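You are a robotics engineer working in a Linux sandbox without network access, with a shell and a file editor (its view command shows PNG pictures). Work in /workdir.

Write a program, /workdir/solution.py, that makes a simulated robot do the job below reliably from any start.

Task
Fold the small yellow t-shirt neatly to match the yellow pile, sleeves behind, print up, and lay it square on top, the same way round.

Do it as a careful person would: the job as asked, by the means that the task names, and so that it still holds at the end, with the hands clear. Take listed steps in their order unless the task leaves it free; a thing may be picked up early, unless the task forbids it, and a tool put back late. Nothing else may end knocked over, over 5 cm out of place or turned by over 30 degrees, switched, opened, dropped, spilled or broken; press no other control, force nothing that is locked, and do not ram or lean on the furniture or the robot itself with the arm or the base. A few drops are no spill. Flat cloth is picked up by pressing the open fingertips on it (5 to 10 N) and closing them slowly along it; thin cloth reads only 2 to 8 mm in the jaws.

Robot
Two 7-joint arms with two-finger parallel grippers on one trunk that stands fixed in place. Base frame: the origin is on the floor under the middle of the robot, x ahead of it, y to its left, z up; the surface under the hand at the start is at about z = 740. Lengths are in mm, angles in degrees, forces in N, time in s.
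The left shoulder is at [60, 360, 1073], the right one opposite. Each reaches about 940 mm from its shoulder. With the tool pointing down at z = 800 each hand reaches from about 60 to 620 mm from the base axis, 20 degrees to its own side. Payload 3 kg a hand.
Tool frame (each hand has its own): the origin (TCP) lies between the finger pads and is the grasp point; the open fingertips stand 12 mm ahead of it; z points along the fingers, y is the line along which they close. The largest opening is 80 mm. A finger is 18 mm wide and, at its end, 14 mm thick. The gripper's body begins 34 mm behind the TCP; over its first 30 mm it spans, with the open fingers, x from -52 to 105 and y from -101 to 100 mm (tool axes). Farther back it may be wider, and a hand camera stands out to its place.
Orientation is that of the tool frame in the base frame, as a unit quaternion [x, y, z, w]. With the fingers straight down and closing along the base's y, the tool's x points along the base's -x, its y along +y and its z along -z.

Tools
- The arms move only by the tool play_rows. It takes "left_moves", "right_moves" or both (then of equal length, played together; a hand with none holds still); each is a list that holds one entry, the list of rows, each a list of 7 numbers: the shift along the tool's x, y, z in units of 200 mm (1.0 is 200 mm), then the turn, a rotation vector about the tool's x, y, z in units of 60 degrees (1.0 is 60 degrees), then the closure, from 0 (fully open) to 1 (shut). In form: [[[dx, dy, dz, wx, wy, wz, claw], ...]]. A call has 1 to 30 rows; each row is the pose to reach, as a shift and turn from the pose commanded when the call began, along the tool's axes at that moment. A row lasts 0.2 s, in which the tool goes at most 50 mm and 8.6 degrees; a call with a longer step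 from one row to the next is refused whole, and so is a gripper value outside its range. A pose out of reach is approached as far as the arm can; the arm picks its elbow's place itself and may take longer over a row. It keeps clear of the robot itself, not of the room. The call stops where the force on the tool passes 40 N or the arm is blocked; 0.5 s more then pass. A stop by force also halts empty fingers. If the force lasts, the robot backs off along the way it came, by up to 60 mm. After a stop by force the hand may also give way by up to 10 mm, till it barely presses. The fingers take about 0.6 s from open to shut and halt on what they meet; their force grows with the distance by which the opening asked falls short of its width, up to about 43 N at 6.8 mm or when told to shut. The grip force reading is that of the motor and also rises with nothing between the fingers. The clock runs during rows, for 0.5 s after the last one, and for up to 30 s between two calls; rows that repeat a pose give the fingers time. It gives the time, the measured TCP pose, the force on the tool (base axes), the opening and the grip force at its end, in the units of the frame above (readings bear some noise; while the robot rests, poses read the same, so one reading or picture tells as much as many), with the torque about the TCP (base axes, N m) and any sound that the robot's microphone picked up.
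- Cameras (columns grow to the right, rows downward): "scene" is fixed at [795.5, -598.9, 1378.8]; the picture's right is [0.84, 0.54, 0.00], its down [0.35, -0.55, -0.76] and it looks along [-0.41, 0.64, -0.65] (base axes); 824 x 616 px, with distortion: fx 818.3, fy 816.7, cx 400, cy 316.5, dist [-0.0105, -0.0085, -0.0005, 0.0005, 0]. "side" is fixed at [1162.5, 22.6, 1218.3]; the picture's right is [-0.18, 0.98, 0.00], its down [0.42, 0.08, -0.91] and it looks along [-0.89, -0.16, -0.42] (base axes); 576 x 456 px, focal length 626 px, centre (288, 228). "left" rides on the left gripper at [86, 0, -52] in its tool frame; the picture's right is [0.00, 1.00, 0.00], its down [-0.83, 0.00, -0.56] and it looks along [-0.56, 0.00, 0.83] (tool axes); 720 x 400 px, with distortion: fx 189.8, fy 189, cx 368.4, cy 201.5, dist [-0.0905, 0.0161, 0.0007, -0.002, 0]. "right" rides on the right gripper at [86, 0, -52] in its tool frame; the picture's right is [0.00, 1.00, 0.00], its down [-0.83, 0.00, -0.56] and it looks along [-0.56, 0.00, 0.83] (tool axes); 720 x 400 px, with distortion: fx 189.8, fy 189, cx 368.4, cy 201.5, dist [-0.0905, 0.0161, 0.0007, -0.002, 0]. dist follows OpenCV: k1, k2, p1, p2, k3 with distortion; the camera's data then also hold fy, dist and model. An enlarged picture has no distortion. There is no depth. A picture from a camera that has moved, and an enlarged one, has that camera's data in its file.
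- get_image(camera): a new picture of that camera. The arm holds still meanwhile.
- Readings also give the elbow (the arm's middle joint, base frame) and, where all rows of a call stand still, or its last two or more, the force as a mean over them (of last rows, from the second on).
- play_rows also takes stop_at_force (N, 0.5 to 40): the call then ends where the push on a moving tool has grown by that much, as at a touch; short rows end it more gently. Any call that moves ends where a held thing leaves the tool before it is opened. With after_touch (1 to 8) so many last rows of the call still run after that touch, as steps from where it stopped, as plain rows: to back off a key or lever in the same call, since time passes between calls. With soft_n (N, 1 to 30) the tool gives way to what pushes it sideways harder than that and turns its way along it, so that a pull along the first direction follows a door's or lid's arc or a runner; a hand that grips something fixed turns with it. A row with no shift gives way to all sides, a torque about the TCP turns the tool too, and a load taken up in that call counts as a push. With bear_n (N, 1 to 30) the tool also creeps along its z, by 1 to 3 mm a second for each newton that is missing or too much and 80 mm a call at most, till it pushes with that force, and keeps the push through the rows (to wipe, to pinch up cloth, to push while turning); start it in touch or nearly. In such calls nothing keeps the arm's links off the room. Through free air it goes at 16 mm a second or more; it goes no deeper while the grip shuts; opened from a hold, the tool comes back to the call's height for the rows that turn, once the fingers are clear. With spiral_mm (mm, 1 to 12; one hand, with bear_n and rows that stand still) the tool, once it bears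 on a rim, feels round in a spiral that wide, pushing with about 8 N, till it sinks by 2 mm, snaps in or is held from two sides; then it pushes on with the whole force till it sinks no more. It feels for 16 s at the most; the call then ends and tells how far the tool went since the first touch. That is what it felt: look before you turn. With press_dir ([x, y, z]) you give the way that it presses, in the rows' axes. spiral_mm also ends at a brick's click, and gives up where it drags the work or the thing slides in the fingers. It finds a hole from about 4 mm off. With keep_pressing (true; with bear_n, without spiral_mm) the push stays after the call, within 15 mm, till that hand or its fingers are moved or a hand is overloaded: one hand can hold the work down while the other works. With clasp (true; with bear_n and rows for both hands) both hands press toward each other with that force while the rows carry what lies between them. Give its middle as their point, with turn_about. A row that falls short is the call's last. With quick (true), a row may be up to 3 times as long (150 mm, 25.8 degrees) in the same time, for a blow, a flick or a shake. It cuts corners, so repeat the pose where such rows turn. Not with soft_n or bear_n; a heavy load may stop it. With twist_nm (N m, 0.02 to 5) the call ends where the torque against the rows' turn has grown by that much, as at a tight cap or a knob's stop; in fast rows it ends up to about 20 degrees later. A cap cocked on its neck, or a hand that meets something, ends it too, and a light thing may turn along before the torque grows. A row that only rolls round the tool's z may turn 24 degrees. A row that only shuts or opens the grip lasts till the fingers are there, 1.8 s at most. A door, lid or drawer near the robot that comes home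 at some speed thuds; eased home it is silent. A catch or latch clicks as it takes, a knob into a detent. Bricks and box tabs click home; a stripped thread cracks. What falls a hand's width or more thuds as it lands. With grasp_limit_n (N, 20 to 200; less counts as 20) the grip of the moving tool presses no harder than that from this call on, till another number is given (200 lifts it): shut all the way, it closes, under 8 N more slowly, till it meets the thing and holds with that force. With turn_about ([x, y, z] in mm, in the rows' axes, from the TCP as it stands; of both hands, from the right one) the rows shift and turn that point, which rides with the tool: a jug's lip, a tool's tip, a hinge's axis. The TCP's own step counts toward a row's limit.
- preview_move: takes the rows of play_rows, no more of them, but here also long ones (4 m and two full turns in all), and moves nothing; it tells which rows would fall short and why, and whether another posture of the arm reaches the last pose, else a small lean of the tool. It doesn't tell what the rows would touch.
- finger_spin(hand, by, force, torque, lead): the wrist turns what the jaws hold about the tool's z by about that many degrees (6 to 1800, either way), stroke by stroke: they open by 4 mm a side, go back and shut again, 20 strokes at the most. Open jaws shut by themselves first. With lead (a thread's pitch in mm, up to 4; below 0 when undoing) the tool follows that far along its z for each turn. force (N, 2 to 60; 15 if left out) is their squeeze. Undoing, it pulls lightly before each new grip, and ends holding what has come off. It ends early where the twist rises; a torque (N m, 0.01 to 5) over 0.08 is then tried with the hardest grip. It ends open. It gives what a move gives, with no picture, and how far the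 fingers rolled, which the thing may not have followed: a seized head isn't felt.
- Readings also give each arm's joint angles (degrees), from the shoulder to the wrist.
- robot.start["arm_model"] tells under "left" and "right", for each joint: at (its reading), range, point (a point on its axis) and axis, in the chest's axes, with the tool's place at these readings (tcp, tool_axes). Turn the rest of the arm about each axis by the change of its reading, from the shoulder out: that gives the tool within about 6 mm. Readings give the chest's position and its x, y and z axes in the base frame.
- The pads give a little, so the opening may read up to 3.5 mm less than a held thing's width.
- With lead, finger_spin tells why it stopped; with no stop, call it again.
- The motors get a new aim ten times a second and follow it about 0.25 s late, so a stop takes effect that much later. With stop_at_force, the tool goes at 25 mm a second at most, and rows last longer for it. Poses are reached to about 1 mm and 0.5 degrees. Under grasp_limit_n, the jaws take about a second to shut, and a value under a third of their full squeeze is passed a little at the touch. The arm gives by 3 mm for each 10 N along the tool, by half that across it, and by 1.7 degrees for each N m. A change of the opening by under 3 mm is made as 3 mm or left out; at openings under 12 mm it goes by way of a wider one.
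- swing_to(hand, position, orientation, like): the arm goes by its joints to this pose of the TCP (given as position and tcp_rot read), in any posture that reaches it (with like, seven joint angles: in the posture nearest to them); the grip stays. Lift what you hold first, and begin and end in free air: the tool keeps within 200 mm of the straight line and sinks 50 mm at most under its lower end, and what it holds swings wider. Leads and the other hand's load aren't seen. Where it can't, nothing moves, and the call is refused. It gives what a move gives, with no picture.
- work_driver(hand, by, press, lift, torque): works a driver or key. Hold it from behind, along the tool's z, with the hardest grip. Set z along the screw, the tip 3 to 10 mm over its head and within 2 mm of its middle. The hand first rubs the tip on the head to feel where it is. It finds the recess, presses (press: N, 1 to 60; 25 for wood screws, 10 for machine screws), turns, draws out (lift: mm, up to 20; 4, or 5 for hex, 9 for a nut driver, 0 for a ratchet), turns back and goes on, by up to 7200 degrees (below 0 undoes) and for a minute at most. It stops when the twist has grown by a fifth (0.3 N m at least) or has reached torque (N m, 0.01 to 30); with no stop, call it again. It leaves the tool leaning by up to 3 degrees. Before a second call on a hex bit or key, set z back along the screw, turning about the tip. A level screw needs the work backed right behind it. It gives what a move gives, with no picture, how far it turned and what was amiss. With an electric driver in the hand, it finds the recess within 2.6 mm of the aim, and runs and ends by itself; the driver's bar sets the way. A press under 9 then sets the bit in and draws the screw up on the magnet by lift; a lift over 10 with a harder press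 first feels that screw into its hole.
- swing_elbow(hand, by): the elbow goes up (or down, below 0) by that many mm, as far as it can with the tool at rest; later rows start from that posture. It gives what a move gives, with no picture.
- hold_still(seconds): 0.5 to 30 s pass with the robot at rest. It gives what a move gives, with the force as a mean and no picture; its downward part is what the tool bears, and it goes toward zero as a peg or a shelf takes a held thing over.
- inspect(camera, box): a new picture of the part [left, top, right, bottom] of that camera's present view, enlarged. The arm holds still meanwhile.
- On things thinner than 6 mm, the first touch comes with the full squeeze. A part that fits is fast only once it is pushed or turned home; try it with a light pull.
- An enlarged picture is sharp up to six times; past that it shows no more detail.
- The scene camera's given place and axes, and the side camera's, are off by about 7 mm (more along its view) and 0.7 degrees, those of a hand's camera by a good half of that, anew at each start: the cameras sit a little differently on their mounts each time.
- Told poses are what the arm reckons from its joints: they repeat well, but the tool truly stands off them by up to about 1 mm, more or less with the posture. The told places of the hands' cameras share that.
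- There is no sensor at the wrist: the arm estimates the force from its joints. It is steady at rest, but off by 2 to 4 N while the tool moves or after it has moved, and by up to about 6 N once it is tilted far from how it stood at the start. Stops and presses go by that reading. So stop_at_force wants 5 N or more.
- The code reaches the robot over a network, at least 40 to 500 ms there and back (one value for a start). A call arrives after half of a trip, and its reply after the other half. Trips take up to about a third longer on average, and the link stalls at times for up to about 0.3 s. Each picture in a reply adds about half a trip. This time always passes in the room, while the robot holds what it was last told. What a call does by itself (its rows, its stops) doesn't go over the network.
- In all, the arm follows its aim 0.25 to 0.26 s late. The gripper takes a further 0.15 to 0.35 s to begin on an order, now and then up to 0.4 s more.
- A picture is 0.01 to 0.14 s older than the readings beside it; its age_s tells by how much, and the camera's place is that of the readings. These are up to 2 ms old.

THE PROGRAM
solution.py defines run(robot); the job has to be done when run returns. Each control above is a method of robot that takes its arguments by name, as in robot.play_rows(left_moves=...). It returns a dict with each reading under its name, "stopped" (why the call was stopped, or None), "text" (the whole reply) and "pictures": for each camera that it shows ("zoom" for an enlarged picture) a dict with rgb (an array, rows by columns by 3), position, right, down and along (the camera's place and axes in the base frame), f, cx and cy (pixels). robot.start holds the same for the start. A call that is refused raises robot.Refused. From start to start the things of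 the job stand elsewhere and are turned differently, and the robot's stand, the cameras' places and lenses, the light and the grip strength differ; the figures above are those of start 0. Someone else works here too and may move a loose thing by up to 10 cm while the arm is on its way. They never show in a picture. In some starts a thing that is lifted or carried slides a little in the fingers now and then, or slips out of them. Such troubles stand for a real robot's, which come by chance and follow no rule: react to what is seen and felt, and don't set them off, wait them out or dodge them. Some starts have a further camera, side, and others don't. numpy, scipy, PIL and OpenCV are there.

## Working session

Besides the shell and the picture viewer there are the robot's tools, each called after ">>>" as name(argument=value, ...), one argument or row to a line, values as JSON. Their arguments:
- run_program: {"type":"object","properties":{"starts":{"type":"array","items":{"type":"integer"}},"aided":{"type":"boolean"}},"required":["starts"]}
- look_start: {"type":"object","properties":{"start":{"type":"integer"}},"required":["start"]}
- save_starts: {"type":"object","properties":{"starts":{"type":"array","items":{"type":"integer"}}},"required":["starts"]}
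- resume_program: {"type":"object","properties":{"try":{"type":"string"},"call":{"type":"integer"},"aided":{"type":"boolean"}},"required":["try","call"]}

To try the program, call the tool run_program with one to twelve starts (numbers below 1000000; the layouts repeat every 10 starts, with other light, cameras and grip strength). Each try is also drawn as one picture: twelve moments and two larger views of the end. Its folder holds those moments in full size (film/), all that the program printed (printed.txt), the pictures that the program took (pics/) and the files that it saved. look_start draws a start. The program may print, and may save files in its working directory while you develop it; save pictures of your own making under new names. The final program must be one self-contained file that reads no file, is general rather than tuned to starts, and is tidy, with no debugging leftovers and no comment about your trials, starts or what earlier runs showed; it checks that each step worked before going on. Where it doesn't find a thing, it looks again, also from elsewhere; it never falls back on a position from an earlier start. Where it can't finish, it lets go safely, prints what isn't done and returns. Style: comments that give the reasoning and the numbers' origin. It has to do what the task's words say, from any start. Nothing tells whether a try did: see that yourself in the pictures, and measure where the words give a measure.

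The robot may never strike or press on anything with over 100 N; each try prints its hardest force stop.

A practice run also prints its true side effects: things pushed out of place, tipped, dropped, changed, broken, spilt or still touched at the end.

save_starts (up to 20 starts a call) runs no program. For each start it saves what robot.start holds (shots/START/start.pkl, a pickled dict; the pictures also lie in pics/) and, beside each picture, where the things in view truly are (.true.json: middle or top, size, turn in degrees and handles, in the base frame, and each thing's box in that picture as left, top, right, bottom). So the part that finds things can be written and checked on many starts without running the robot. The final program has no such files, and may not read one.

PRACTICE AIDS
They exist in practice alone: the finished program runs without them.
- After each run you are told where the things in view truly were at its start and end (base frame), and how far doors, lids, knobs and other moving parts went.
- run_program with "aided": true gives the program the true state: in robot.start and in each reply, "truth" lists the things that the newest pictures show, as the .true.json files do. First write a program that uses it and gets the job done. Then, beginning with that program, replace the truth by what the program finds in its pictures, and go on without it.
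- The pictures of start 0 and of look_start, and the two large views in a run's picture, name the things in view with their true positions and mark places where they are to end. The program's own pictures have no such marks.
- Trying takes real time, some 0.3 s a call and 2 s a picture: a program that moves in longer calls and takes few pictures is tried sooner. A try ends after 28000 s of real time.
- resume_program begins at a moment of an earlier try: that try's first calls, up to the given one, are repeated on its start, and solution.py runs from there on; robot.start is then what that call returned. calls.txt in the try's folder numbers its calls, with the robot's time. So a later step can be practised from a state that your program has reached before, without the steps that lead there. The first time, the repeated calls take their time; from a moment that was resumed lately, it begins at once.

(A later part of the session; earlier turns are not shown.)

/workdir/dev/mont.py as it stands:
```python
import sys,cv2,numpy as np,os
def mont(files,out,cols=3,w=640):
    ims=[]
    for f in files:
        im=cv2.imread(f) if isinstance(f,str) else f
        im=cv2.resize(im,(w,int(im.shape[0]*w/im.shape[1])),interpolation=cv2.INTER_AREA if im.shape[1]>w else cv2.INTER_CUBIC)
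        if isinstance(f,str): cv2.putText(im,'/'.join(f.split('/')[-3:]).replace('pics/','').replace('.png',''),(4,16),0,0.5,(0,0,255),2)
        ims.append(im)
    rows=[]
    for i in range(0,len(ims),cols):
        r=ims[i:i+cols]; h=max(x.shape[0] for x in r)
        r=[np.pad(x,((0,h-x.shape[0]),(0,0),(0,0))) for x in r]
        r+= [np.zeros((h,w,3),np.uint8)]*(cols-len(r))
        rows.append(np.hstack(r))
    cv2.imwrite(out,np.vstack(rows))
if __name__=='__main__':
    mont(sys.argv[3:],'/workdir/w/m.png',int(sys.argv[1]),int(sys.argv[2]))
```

>>> run_program(
  starts=[0,1,4,7,8,9],
  aided=true,
)

```text
start 0: the program crashed; ended at 15 s after 8 calls; force stops 0; side effects: kid tee is still touched; picture: runs/003_start0/film.png
truly, at the start (base frame, mm): small yellow t-shirt middle [663.0, -218.0, 770.0], its own corners (two of the hem, then the upper outer ends) [[629.0, -236.0, 747.0], [657.0, -237.0, 741.0], [725.0, -300.0, 741.0], [628.0, -120.0, 741.0]], the middle of its top edge [704.0, -190.0, 741.0], 21% lying open; folded yellow t-shirt middle [382.0, -171.0, 771.0], turned -86.0 degrees; folded yellow t-shirt middle [394.0, -165.0, 750.0], turned -88.0 degrees
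truly, at the end (base frame, mm): small yellow t-shirt middle [559.0, 91.0, 1212.0], its own corners (two of the hem, then the upper outer ends) [[500.0, 93.0, 1078.0], [545.0, 104.0, 1022.0], [630.0, 108.0, 1077.0], [542.0, 106.0, 1333.0]], the middle of its top edge [614.0, 137.0, 1232.0], 14% lying open; folded yellow t-shirt middle [382.0, -171.0, 771.0], turned -86.0 degrees; folded yellow t-shirt middle [394.0, -165.0, 750.0], turned -88.0 degrees
138, 444, 292] (399, 720, 3) real 1.3
   truth {'centre': [663.0, -218.0, 770.0], 'corners': [[574.0, -241.0, 773.0], [740.0, -318.0, 742.0], [744.0, -153.0, 746.0], [578.0, -136.0, 745.0]], 'top_z': 841.0, 'own_corners': [[629.0, -236.0, 747.0], [657.0, -237.0, 741.0], [725.0, -300.0, 741.0], [628.0, -120.0, 741.0]], 'lies_open': 0.21, 'neck': [704.0, -190.0, 741.0]}
t=4.6 (+2.7) real 3.4 None [('right', [449.9, -349.6, 1049.6], 80.0, [-0.8, 1.0, 0.7]), ('left', [636.0, -142.6, 830.0], 80.0, [-1.4, -1.6, 0.0])]
t=6.1 (+1.5) real 12.0 None [('left', [636.2, -143.9, 770.6], 56.0, [-2.2, -1.0, 0.3])]
  resync left [ 636. -144.  756.] [637.9, -145.5, 763.1]
t=7.2 (+1.1) real 13.4 None [('left', [637.9, -145.5, 763.1], 55.7, [-4.3, 2.9, 16.9])]
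  resync left [ 638. -146.  763.] [637.3, -145.3, 765.0]
t=10.4 (+3.2) real 32.8 None [('left', [637.3, -145.3, 765.0], 3.8, [-1.6, -2.4, 6.7])]
t: 10.4
left_position: [637.3, -145.3, 765.0]
left_tcp_rot: [0.001, 1.0, -0.004, 0.002]
left_wrist_force: [-1.6, -2.4, 6.7]
left_mean force: [-1.34, -2.74, 7.21]
left_moment: [-0.23, -0.3, -0.06]
left_width: 3.8
left_grip_force: 43.5
left_joint angles: [37.0, 64.6, 6.6, 62.4, -7.2, 52.9, 44.1]
left_elbow: [310.0, 159.1, 1134.0]
right_position: [449.6, -349.9, 1049.8]
right_tcp_rot: [0.0, 1.0, 0.0, 0.001]
right_wrist_force: [-1.4, 0.2, 0.6]
right_mean force: [-1.46, 0.25, 0.67]
right_moment: [-0.11, -0.26, 0.06]
right_width: 80.0
right_grip_force: 0.1
right_joint angles: [-1.3, -26.5, 2.6, 148.8, 1.4, 57.6, 0.3]
right_elbow: [-6.8, -355.0, 1393.1]
left joints allow a turn about the tool's z of: [270.0, -80.0]
chest position: [-0.3, 0.1, 1073.1]
chest axes: [[1.0, 0.0, 0.0002], [0.0, 1.0, 0.0], [-0.0002, 0.0, 1.0]]
t=14.4 (+4.0) real 29.3 None [('left', [550.1, 96.7, 1346.8], 3.8, [-1.1, -1.9, -1.0]), ('right', [400.7, -280.4, 1150.2], 80.0, [1.2, 1.6, -0.8])]
Traceback (most recent call last):
  File "solution.py", line 93, in run
    b.truth('right'); b.truth('right'); t = time.time(); robot.hold_still(seconds=0.8); print('hold', time.time() - t)
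    ~~~~~~~^^^^^^^^^
  File "solution.py", line 71, in truth
    print('   truth t=%.1f' % r['t'], th['own_corners'], th['neck'], th['lies_open'], th['top_z']); return th
                              ~^^^^^
KeyError: 't'

start 1: the program crashed; ended at 17 s after 8 calls; force stops 0; side effects: kid tee is still touched; picture: runs/003_start1/film.png
truly, at the start (base frame, mm): small yellow t-shirt middle [699.0, -44.0, 770.0], its own corners (two of the hem, then the upper outer ends) [[665.0, -62.0, 747.0], [692.0, -63.0, 741.0], [760.0, -127.0, 741.0], [666.0, 55.0, 741.0]], the middle of its top edge [740.0, -16.0, 741.0], 21% lying open; folded yellow t-shirt middle [388.0, -41.0, 771.0], turned -93.0 degrees; folded yellow t-shirt middle [398.0, -41.0, 750.0], turned -96.0 degrees
truly, at the end (base frame, mm): small yellow t-shirt middle [566.0, 92.0, 1207.0], its own corners (two of the hem, then the upper outer ends) [[527.0, 96.0, 1069.0], [572.0, 107.0, 1021.0], [630.0, 89.0, 1078.0], [507.0, 157.0, 1215.0]], the middle of its top edge [645.0, 118.0, 1243.0], 14% lying open; folded yellow t-shirt middle [388.0, -41.0, 771.0], turned -93.0 degrees
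0.1, [-0.1, 2.3, 1.0])]
pic right [291, 138, 444, 292] (399, 720, 3) real 1.4
   truth {'centre': [699.0, -44.0, 770.0], 'corners': [[609.0, -66.0, 773.0], [774.0, -145.0, 742.0], [788.0, 9.0, 741.0], [615.0, 39.0, 745.0]], 'top_z': 841.0, 'own_corners': [[665.0, -62.0, 747.0], [692.0, -63.0, 741.0], [760.0, -127.0, 741.0], [666.0, 55.0, 741.0]], 'lies_open': 0.21, 'neck': [740.0, -16.0, 741.0]}
t=6.4 (+3.8) real 8.6 None [('right', [449.7, -349.7, 1049.7], 80.1, [0.9, 0.3, -0.9]), ('left', [674.6, 31.3, 830.5], 80.1, [0.4, 0.7, 0.3])]
t=8.0 (+1.6) real 12.6 None [('left', [674.9, 31.4, 770.8], 56.0, [-0.3, 2.4, 2.6])]
  resync left [674.  31. 756.] [676.0, 30.7, 764.5]
t=9.0 (+1.0) real 9.1 None [('left', [676.0, 30.7, 764.5], 55.6, [-2.0, 3.8, 14.1])]
  resync left [676.  31. 764.] [675.4, 29.8, 766.2]
t=12.2 (+3.2) real 29.0 None [('left', [675.4, 29.8, 766.2], 4.2, [-0.5, -1.6, 6.8])]
t: 12.2
left_position: [675.4, 29.8, 766.2]
left_tcp_rot: [0.0, 1.0, -0.001, 0.002]
left_wrist_force: [-0.5, -1.6, 6.8]
left_mean force: [0.19, -1.33, 7.07]
left_moment: [-0.02, 0.09, 0.05]
left_width: 4.2
left_grip_force: 35.0
left_joint angles: [27.2, 50.6, 1.2, 88.6, -1.4, 40.6, 29.0]
left_elbow: [323.0, 222.9, 1210.0]
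right_position: [449.5, -349.8, 1049.7]
right_tcp_rot: [0.0, 1.0, 0.001, 0.002]
right_wrist_force: [1.1, 0.0, -1.0]
right_mean force: [1.1, 0.02, -1.02]
right_moment: [0.1, 0.24, 0.03]
right_width: 80.1
right_grip_force: 0.1
right_joint angles: [0.2, -26.5, 1.2, 148.9, 0.7, 57.4, 0.9]
right_elbow: [-7.1, -358.8, 1392.9]
left joints allow a turn about the tool's z of: [260.0, -110.0]
chest position: [-0.2, 0.1, 1072.9]
chest axes: [[1.0, 0.0, 0.0001], [0.0, 1.0, 0.0], [-0.0001, 0.0, 1.0]]
t=16.3 (+4.1) real 30.1 None [('left', [550.6, 100.8, 1347.2], 3.8, [-2.4, 1.7, -1.6]), ('right', [399.9, -280.2, 1150.1], 80.1, [-0.6, -1.0, -2.7])]
Traceback (most recent call last):
  File "solution.py", line 93, in run
    b.truth('right'); b.truth('right'); t = time.time(); robot.hold_still(seconds=0.8); print('hold', time.time() - t)
    ~~~~~~~^^^^^^^^^
  File "solution.py", line 71, in truth
    print('   truth t=%.1f' % r['t'], th['own_corners'], th['neck'], th['lies_open'], th['top_z']); return th
                              ~^^^^^
KeyError: 't'

start 4: the program crashed; ended at 23 s after 8 calls; force stops 0; side effects: kid tee is still touched; picture: runs/003_start4/film.png
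truly, at the start (base frame, mm): small yellow t-shirt middle [662.0, 44.0, 770.0], its own corners (two of the hem, then the upper outer ends) [[624.0, 40.0, 747.0], [650.0, 29.0, 741.0], [691.0, -54.0, 741.0], [665.0, 148.0, 741.0]], the middle of its top edge [710.0, 56.0, 741.0], 21% lying open; black bottle pump middle [952.0, -71.0, 816.0], turned 0.0 degrees; folded yellow t-shirt middle [388.0, 2.0, 771.0], turned -94.0 degrees; folded yellow t-shirt middle [398.0, 1.0, 750.0], turned -96.0 degrees
truly, at the end (base frame, mm): small yellow t-shirt middle [547.0, 91.0, 1210.0], its own corners (two of the hem, then the upper outer ends) [[475.0, 102.0, 1083.0], [532.0, 117.0, 1031.0], [626.0, 109.0, 1075.0], [515.0, 159.0, 1229.0]], the middle of its top edge [615.0, 101.0, 1226.0], 13% lying open
-1.3])]
pic right [291, 138, 444, 292] (399, 720, 3) real 1.5
   truth {'centre': [662.0, 44.0, 770.0], 'corners': [[570.0, 55.0, 773.0], [698.0, -76.0, 742.0], [761.0, 76.0, 746.0], [612.0, 151.0, 745.0]], 'top_z': 841.0, 'own_corners': [[624.0, 40.0, 747.0], [650.0, 29.0, 741.0], [691.0, -54.0, 741.0], [665.0, 148.0, 741.0]], 'lies_open': 0.21, 'neck': [710.0, 56.0, 741.0]}
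t=7.1 (+4.6) real 8.4 None [('right', [451.2, -349.2, 1050.9], 80.1, [0.1, 1.4, 0.2]), ('left', [663.5, 124.3, 829.8], 80.1, [1.9, -0.3, -0.9])]
t=8.9 (+1.8) real 13.4 None [('left', [664.0, 124.6, 770.7], 55.9, [0.6, 0.4, 0.4])]
  resync left [664. 123. 756.] [665.0, 123.7, 761.7]
t=10.1 (+1.2) real 10.5 None [('left', [665.0, 123.7, 761.7], 55.6, [-2.8, 3.2, 17.7])]
  resync left [665. 124. 762.] [665.2, 122.5, 764.4]
t=17.9 (+7.8) real 71.9 None [('left', [665.2, 122.5, 764.4], 6.1, [0.4, -1.8, 7.0])]
t: 17.9
left_position: [665.2, 122.5, 764.4]
left_tcp_rot: [0.001, 1.0, -0.002, 0.002]
left_wrist_force: [0.4, -1.8, 7.0]
left_mean force: [0.45, -1.84, 7.15]
left_moment: [-0.24, 0.12, -0.12]
left_width: 6.1
left_grip_force: 14.7
left_joint angles: [17.8, 44.0, 3.8, 102.1, -4.5, 33.8, 24.1]
left_elbow: [324.0, 270.1, 1242.9]
right_position: [450.4, -349.2, 1050.0]
right_tcp_rot: [-0.002, 1.0, -0.001, 0.0]
right_wrist_force: [0.7, 1.3, 0.0]
right_mean force: [0.7, 1.36, 0.01]
right_moment: [-0.07, 0.07, -0.06]
right_width: 80.1
right_grip_force: 0.0
right_joint angles: [3.3, -26.2, -1.6, 148.6, -0.9, 57.7, 2.1]
right_elbow: [-4.8, -366.1, 1392.9]
left joints allow a turn about the tool's z of: [260.0, -130.0]
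chest position: [-0.3, 0.1, 1073.0]
chest axes: [[1.0, 0.0, 0.0002], [0.0, 1.0, 0.0001], [-0.0002, -0.0001, 1.0]]
t=22.8 (+4.9) real 26.9 None [('left', [552.3, 97.6, 1345.9], 4.8, [-0.2, 0.8, -0.8]), ('right', [399.8, -279.2, 1150.0], 80.1, [1.9, 0.2, -0.1])]
Traceback (most recent call last):
  File "solution.py", line 93, in run
    b.truth('right'); b.truth('right'); t = time.time(); robot.hold_still(seconds=0.8); print('hold', time.time() - t)
    ~~~~~~~^^^^^^^^^
  File "solution.py", line 71, in truth
    print('   truth t=%.1f' % r['t'], th['own_corners'], th['neck'], th['lies_open'], th['top_z']); return th
                              ~^^^^^
KeyError: 't'

start 7: the program crashed; ended at 14 s after 8 calls; force stops 0; side effects: kid tee is still touched; picture: runs/003_start7/film.png
truly, at the start (base frame, mm): small yellow t-shirt middle [659.0, -272.0, 770.0], its own corners (two of the hem, then the upper outer ends) [[629.0, -295.0, 747.0], [656.0, -291.0, 741.0], [735.0, -342.0, 741.0], [609.0, -181.0, 741.0]], the middle of its top edge [695.0, -237.0, 741.0], 21% lying open; folded yellow t-shirt middle [375.0, -236.0, 771.0], turned -91.0 degrees; folded yellow t-shirt middle [385.0, -234.0, 750.0], turned -93.0 degrees; purple towel middle [644.0, 378.0, 761.0], its own corners [[745.0, 456.0, 746.0], [662.0, 373.0, 742.0], [704.0, 287.0, 743.0], [509.0, 394.0, 743.0]], 29% lying open
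truly, at the end (base frame, mm): small yellow t-shirt middle [635.0, -210.0, 877.0], its own corners (two of the hem, then the upper outer ends) [[600.0, -215.0, 742.0], [629.0, -246.0, 741.0], [705.0, -197.0, 746.0], [559.0, -152.0, 895.0]], the middle of its top edge [677.0, -143.0, 898.0], 16% lying open; folded yellow t-shirt middle [375.0, -236.0, 771.0], turned -91.0 degrees; folded yellow t-shirt middle [385.0, -234.0, 750.0], turned -93.0 degrees; black bottle pump middle [952.0, -171.0, 816.0], turned 0.0 degrees; black bottle pump middle [952.0, -246.0, 816.0], turned 0.0 degrees; black bottle pump middle [952.0, -321.0, 816.0], turned 0.0 degrees
, [575.0, -310.0, 773.0], [752.0, -357.0, 742.0], [728.0, -194.0, 746.0]], 'top_z': 841.0, 'own_corners': [[629.0, -295.0, 747.0], [656.0, -291.0, 741.0], [735.0, -342.0, 741.0], [609.0, -181.0, 741.0]], 'lies_open': 0.21, 'neck': [695.0, -237.0, 741.0]}
t=5.4 (+2.9) real 3.7 None [('right', [449.4, -350.2, 1049.6], 79.9, [1.0, 0.4, 1.1]), ('left', [621.8, -202.3, 830.2], 79.9, [1.1, -0.6, 1.5])]
t=6.6 (+1.2) real 10.9 None [('left', [621.2, -202.8, 770.4], 56.0, [-0.7, -0.8, 2.3])]
  resync left [ 621. -203.  756.] [623.0, -204.7, 764.1]
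t=7.6 (+1.0) real 7.9 None [('left', [623.0, -204.7, 764.1], 55.6, [-2.4, 1.2, 10.4])]
  resync left [ 623. -205.  764.] [621.6, -204.9, 765.5]
t=11.2 (+3.6) real 28.9 None [('left', [621.6, -204.9, 765.5], 4.3, [-0.2, -2.6, 6.7])]
t: 11.2
left_position: [621.6, -204.9, 765.5]
left_tcp_rot: [0.0, 1.0, -0.003, 0.003]
left_wrist_force: [-0.2, -2.6, 6.7]
left_mean force: [-0.37, -2.48, 7.27]
left_moment: [-0.23, 0.08, -0.03]
left_width: 4.3
left_grip_force: 26.2
left_joint angles: [42.9, 75.9, 5.3, 40.9, -5.8, 62.9, 46.8]
left_elbow: [294.0, 132.1, 1069.9]
right_position: [449.6, -350.1, 1049.5]
right_tcp_rot: [0.0, 1.0, 0.001, -0.002]
right_wrist_force: [1.6, 1.1, 1.0]
right_mean force: [1.63, 1.15, 1.07]
right_moment: [0.01, 0.08, -0.04]
right_width: 79.9
right_grip_force: 0.1
right_joint angles: [-5.6, -26.4, 6.7, 148.6, 3.7, 57.9, -1.5]
right_elbow: [-6.1, -344.0, 1392.0]
left joints allow a turn about the tool's z of: [260.0, -80.0]
chest position: [-0.2, 0.2, 1073.0]
chest axes: [[1.0, 0.0, 0.0001], [0.0, 1.0, 0.0], [-0.0001, 0.0, 1.0]]
  resync left [ 550.  100. 1350.] [620.5, -200.3, 1013.6]
  resync right [ 400. -280. 1150.] [400.0, -329.7, 1049.2]
t=13.7 (+2.5) real 18.6 None [('left', [620.5, -200.3, 1013.6], 4.3, [-0.4, -1.8, -0.4]), ('right', [400.0, -329.7, 1049.2], 79.9, [-0.8, 0.4, -0.2])]
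Traceback (most recent call last):
  File "solution.py", line 93, in run
    b.truth('right'); b.truth('right'); t = time.time(); robot.hold_still(seconds=0.8); print('hold', time.time() - t)
    ~~~~~~~^^^^^^^^^
  File "solution.py", line 71, in truth
    print('   truth t=%.1f' % r['t'], th['own_corners'], th['neck'], th['lies_open'], th['top_z']); return th
                              ~^^^^^
KeyError: 't'

start 8: the program crashed; ended at 19 s after 8 calls; force stops 0; side effects: kid tee is still touched; picture: runs/003_start8/film.png
truly, at the start (base frame, mm): small yellow t-shirt middle [678.0, 50.0, 770.0], its own corners (two of the hem, then the upper outer ends) [[640.0, 47.0, 747.0], [665.0, 35.0, 741.0], [702.0, -50.0, 741.0], [685.0, 153.0, 741.0]], the middle of its top edge [727.0, 59.0, 741.0], 21% lying open; folded yellow t-shirt middle [359.0, 22.0, 771.0], turned -87.0 degrees; folded yellow t-shirt middle [369.0, 27.0, 750.0], turned -90.0 degrees
truly, at the end (base frame, mm): small yellow t-shirt middle [553.0, 97.0, 1200.0], its own corners (two of the hem, then the upper outer ends) [[500.0, 109.0, 1064.0], [533.0, 142.0, 1016.0], [606.0, 88.0, 1072.0], [568.0, 163.0, 1185.0]], the middle of its top edge [638.0, 86.0, 1245.0], 13% lying open
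 0.3, 0.2])]
pic right [297, 139, 450, 293] (399, 720, 3) real 1.4
   truth {'centre': [678.0, 50.0, 770.0], 'corners': [[587.0, 64.0, 773.0], [708.0, -72.0, 742.0], [778.0, 77.0, 746.0], [633.0, 159.0, 745.0]], 'top_z': 841.0, 'own_corners': [[640.0, 47.0, 747.0], [665.0, 35.0, 741.0], [702.0, -50.0, 741.0], [685.0, 153.0, 741.0]], 'lies_open': 0.21, 'neck': [727.0, 59.0, 741.0]}
t=7.8 (+4.9) real 10.5 None [('right', [450.3, -350.5, 1050.6], 80.0, [0.4, 0.5, -0.2]), ('left', [684.3, 130.3, 829.9], 80.0, [-0.1, 0.4, -0.5])]
t=9.0 (+1.2) real 9.3 None [('left', [683.9, 129.5, 771.2], 56.1, [-0.5, 0.1, 2.3])]
  resync left [683. 128. 756.] [685.1, 129.9, 763.1]
t=10.2 (+1.2) real 9.6 None [('left', [685.1, 129.9, 763.1], 56.1, [-3.1, 0.8, 10.1])]
  resync left [685. 130. 763.] [685.1, 129.2, 763.8]
t=14.0 (+3.8) real 33.7 None [('left', [685.1, 129.2, 763.8], 4.2, [-0.3, -0.6, 6.2])]
t: 14.0
left_position: [685.1, 129.2, 763.8]
left_tcp_rot: [0.001, 1.0, 0.0, 0.002]
left_wrist_force: [-0.3, -0.6, 6.2]
left_mean force: [-0.7, -1.17, 6.8]
left_moment: [-0.13, 0.01, 0.09]
left_width: 4.2
left_grip_force: 22.9
left_joint angles: [16.8, 46.2, 3.7, 97.8, -4.7, 35.9, 23.1]
left_elbow: [331.0, 271.9, 1232.1]
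right_position: [450.2, -350.6, 1050.7]
right_tcp_rot: [0.0, 1.0, 0.001, 0.0]
right_wrist_force: [-0.1, 0.6, -0.4]
right_mean force: [0.03, 0.62, -0.32]
right_moment: [-0.09, 0.07, 0.09]
right_width: 80.0
right_grip_force: 0.0
right_joint angles: [-0.5, -26.4, 1.8, 148.6, 1.0, 57.7, 0.6]
right_elbow: [-7.1, -357.1, 1393.1]
left joints allow a turn about the tool's z of: [260.0, -130.0]
chest position: [-0.1, 0.0, 1073.1]
chest axes: [[1.0, 0.0, 0.0002], [0.0, 1.0, 0.0001], [-0.0002, -0.0001, 1.0]]
t=18.8 (+4.8) real 32.6 None [('left', [551.0, 98.0, 1346.1], 4.0, [-0.2, 1.2, -0.1]), ('right', [400.0, -280.1, 1150.6], 80.0, [2.5, -1.4, 0.1])]
Traceback (most recent call last):
  File "solution.py", line 93, in run
    b.truth('right'); b.truth('right'); t = time.time(); robot.hold_still(seconds=0.8); print('hold', time.time() - t)
    ~~~~~~~^^^^^^^^^
  File "solution.py", line 71, in truth
    print('   truth t=%.1f' % r['t'], th['own_corners'], th['neck'], th['lies_open'], th['top_z']); return th
                              ~^^^^^
KeyError: 't'

start 9: the program crashed; ended at 18 s after 8 calls; force stops 0; side effects: kid tee is still touched; picture: runs/003_start9/film.png
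truly, at the start (base frame, mm): small yellow t-shirt middle [644.0, -107.0, 771.0], its own corners (two of the hem, then the upper outer ends) [[610.0, -125.0, 747.0], [637.0, -126.0, 741.0], [705.0, -190.0, 741.0], [611.0, -8.0, 741.0]], the middle of its top edge [685.0, -79.0, 741.0], 21% lying open; folded yellow t-shirt middle [383.0, -195.0, 771.0], turned -87.0 degrees; folded yellow t-shirt middle [394.0, -189.0, 750.0], turned -90.0 degrees
truly, at the end (base frame, mm): small yellow t-shirt middle [560.0, 96.0, 1208.0], its own corners (two of the hem, then the upper outer ends) [[516.0, 108.0, 1074.0], [562.0, 129.0, 1025.0], [627.0, 90.0, 1076.0], [513.0, 169.0, 1229.0]], the middle of its top edge [631.0, 129.0, 1236.0], 14% lying open; folded yellow t-shirt middle [383.0, -195.0, 771.0], turned -87.0 degrees; folded yellow t-shirt middle [394.0, -189.0, 750.0], turned -90.0 degrees
-0.3])]
pic right [290, 138, 445, 292] (399, 720, 3) real 1.4
   truth {'centre': [644.0, -107.0, 771.0], 'corners': [[554.0, -129.0, 773.0], [719.0, -208.0, 742.0], [733.0, -54.0, 741.0], [560.0, -24.0, 745.0]], 'top_z': 841.0, 'own_corners': [[610.0, -125.0, 747.0], [637.0, -126.0, 741.0], [705.0, -190.0, 741.0], [611.0, -8.0, 741.0]], 'lies_open': 0.21, 'neck': [685.0, -79.0, 741.0]}
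t=6.3 (+3.7) real 4.0 None [('right', [449.8, -349.8, 1050.0], 80.0, [0.9, 4.0, -0.5]), ('left', [618.4, -31.2, 830.1], 80.0, [0.4, 1.9, -0.2])]
t=8.2 (+1.9) real 13.8 None [('left', [618.8, -31.6, 770.6], 56.0, [-0.4, 1.3, 0.9])]
  resync left [619. -32. 756.] [619.9, -32.6, 762.8]
t=9.6 (+1.4) real 10.4 None [('left', [619.9, -32.6, 762.8], 55.7, [-2.5, 2.5, 16.1])]
  resync left [620. -33. 763.] [619.6, -33.3, 764.4]
t=12.4 (+2.8) real 26.1 None [('left', [619.6, -33.3, 764.4], 4.6, [1.3, 0.2, 6.3])]
t: 12.4
left_position: [619.6, -33.3, 764.4]
left_tcp_rot: [-0.002, 1.0, -0.001, 0.002]
left_wrist_force: [1.3, 0.2, 6.3]
left_mean force: [0.19, -1.2, 7.11]
left_moment: [-0.25, 0.04, -0.09]
left_width: 4.6
left_grip_force: 30.0
left_joint angles: [36.4, 48.6, -1.5, 93.0, 1.7, 38.2, 34.3]
left_elbow: [296.2, 189.0, 1220.2]
right_position: [450.0, -349.9, 1050.1]
right_tcp_rot: [0.0, 1.0, 0.0, -0.002]
right_wrist_force: [2.0, 1.2, -1.5]
right_mean force: [1.93, 1.07, -1.54]
right_moment: [-0.31, 0.14, -0.26]
right_width: 80.0
right_grip_force: 0.0
right_joint angles: [-2.2, -26.3, 3.5, 148.6, 1.8, 57.9, 0.0]
right_elbow: [-6.0, -352.0, 1393.0]
left joints allow a turn about the tool's z of: [270.0, -110.0]
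chest position: [-0.1, 0.1, 1072.9]
chest axes: [[1.0, 0.0, 0.0001], [0.0, 1.0, 0.0], [-0.0001, 0.0, 1.0]]
t=17.3 (+4.9) real 36.5 None [('left', [552.2, 100.3, 1346.0], 4.6, [0.0, 1.0, 1.1]), ('right', [400.5, -280.0, 1150.6], 80.0, [-1.0, 0.6, -2.1])]
Traceback (most recent call last):
  File "solution.py", line 93, in run
    b.truth('right'); b.truth('right'); t = time.time(); robot.hold_still(seconds=0.8); print('hold', time.time() - t)
    ~~~~~~~^^^^^^^^^
  File "solution.py", line 71, in truth
    print('   truth t=%.1f' % r['t'], th['own_corners'], th['neck'], th['lies_open'], th['top_z']); return th
                              ~^^^^^
KeyError: 't'
```

```bash
cd /workdir/runs; for d in 003*; do echo $d $(ls -l --time-style=+%T $d $d/pics | awk '{print $6}' | sort -u | tr '\n' ' '); done; ls 003_start0/pics; python3 ../dev/mont.py 2 900 003_start0/pics/002_zoom.png 003_start4/pics/002_zoom.png 003_start0/pics/*9_right.png 003_start4/pics/*9_right.png
```

```text
003_start0 00:00:00 14:23:17 14:24:56 14:25:22
003_start1 00:00:00 14:23:17 14:24:54 14:25:13
003_start4 00:00:00 14:23:18 14:25:37 14:25:54
003_start7 00:00:00 14:23:14 14:24:32 14:24:56
003_start8 00:00:00 14:23:18 14:25:02 14:25:22
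003_start9 00:00:00 14:23:16 14:24:56 14:25:19
000_left.json
000_left.png
000_right.json
000_right.png
000_scene.json
000_scene.png
000_side.json
000_side.png
002_zoom.json
002_zoom.png
010_right.json
010_right.png[ WARN:0@0.049] global loadsave.cpp:275 findDecoder imread_('003_start0/pics/*9_right.png'): can't open/read file: check file path/integrity
Traceback (most recent call last):
  File "/workdir/runs/../dev/mont.py", line 17, in <module>
    mont(sys.argv[3:],'/workdir/w/m.png',int(sys.argv[1]),int(sys.argv[2]))
    ~~~~^^^^^^^^^^^^^^^^^^^^^^^^^^^^^^^^^^^^^^^^^^^^^^^^^^^^^^^^^^^^^^^^^^^
  File "/workdir/runs/../dev/mont.py", line 6, in mont
    im=cv2.resize(im,(w,int(im.shape[0]*w/im.shape[1])),interpolation=cv2.INTER_AREA if im.shape[1]>w else cv2.INTER_CUBIC)
                            ^^^^^^^^
AttributeError: 'NoneType' object has no attribute 'shape'
```

View /workdir/w/m.png

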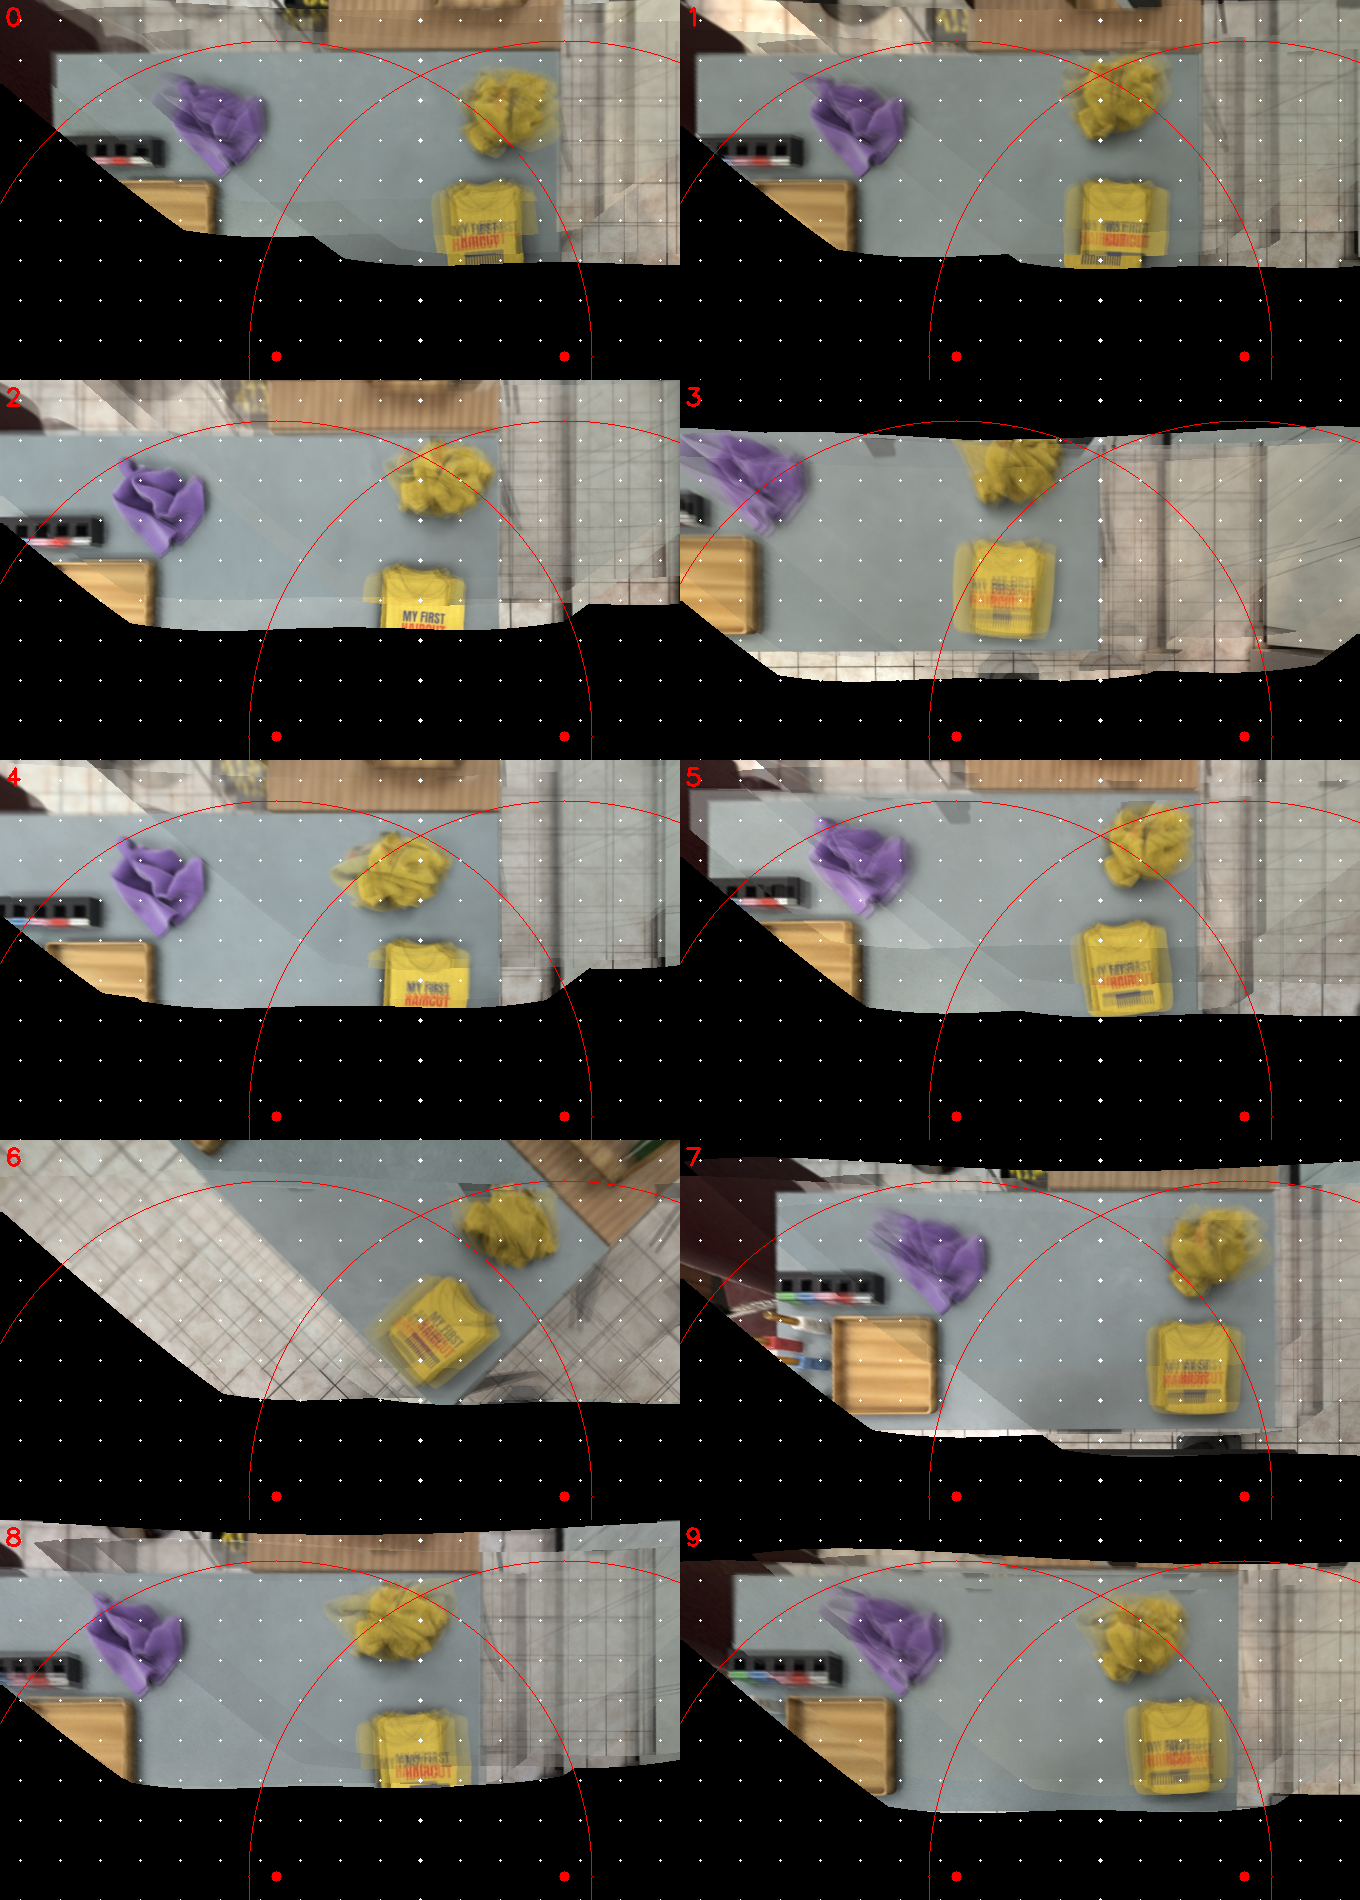

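```bash
cd /workdir/runs; python3 ../dev/mont.py 2 800 003_start0/pics/002_zoom.png 003_start4/pics/002_zoom.png 003_start0/pics/010_right.png 003_start4/pics/010_right.png; cat 003_start7/calls.txt
```

```text
1 2.5 s play_rows
2 2.6 s inspect
3 5.4 s play_rows
4 6.6 s play_rows
5 7.6 s play_rows
6 11.2 s play_rows
7 13.7 s play_rows
8 13.9 s get_image
```

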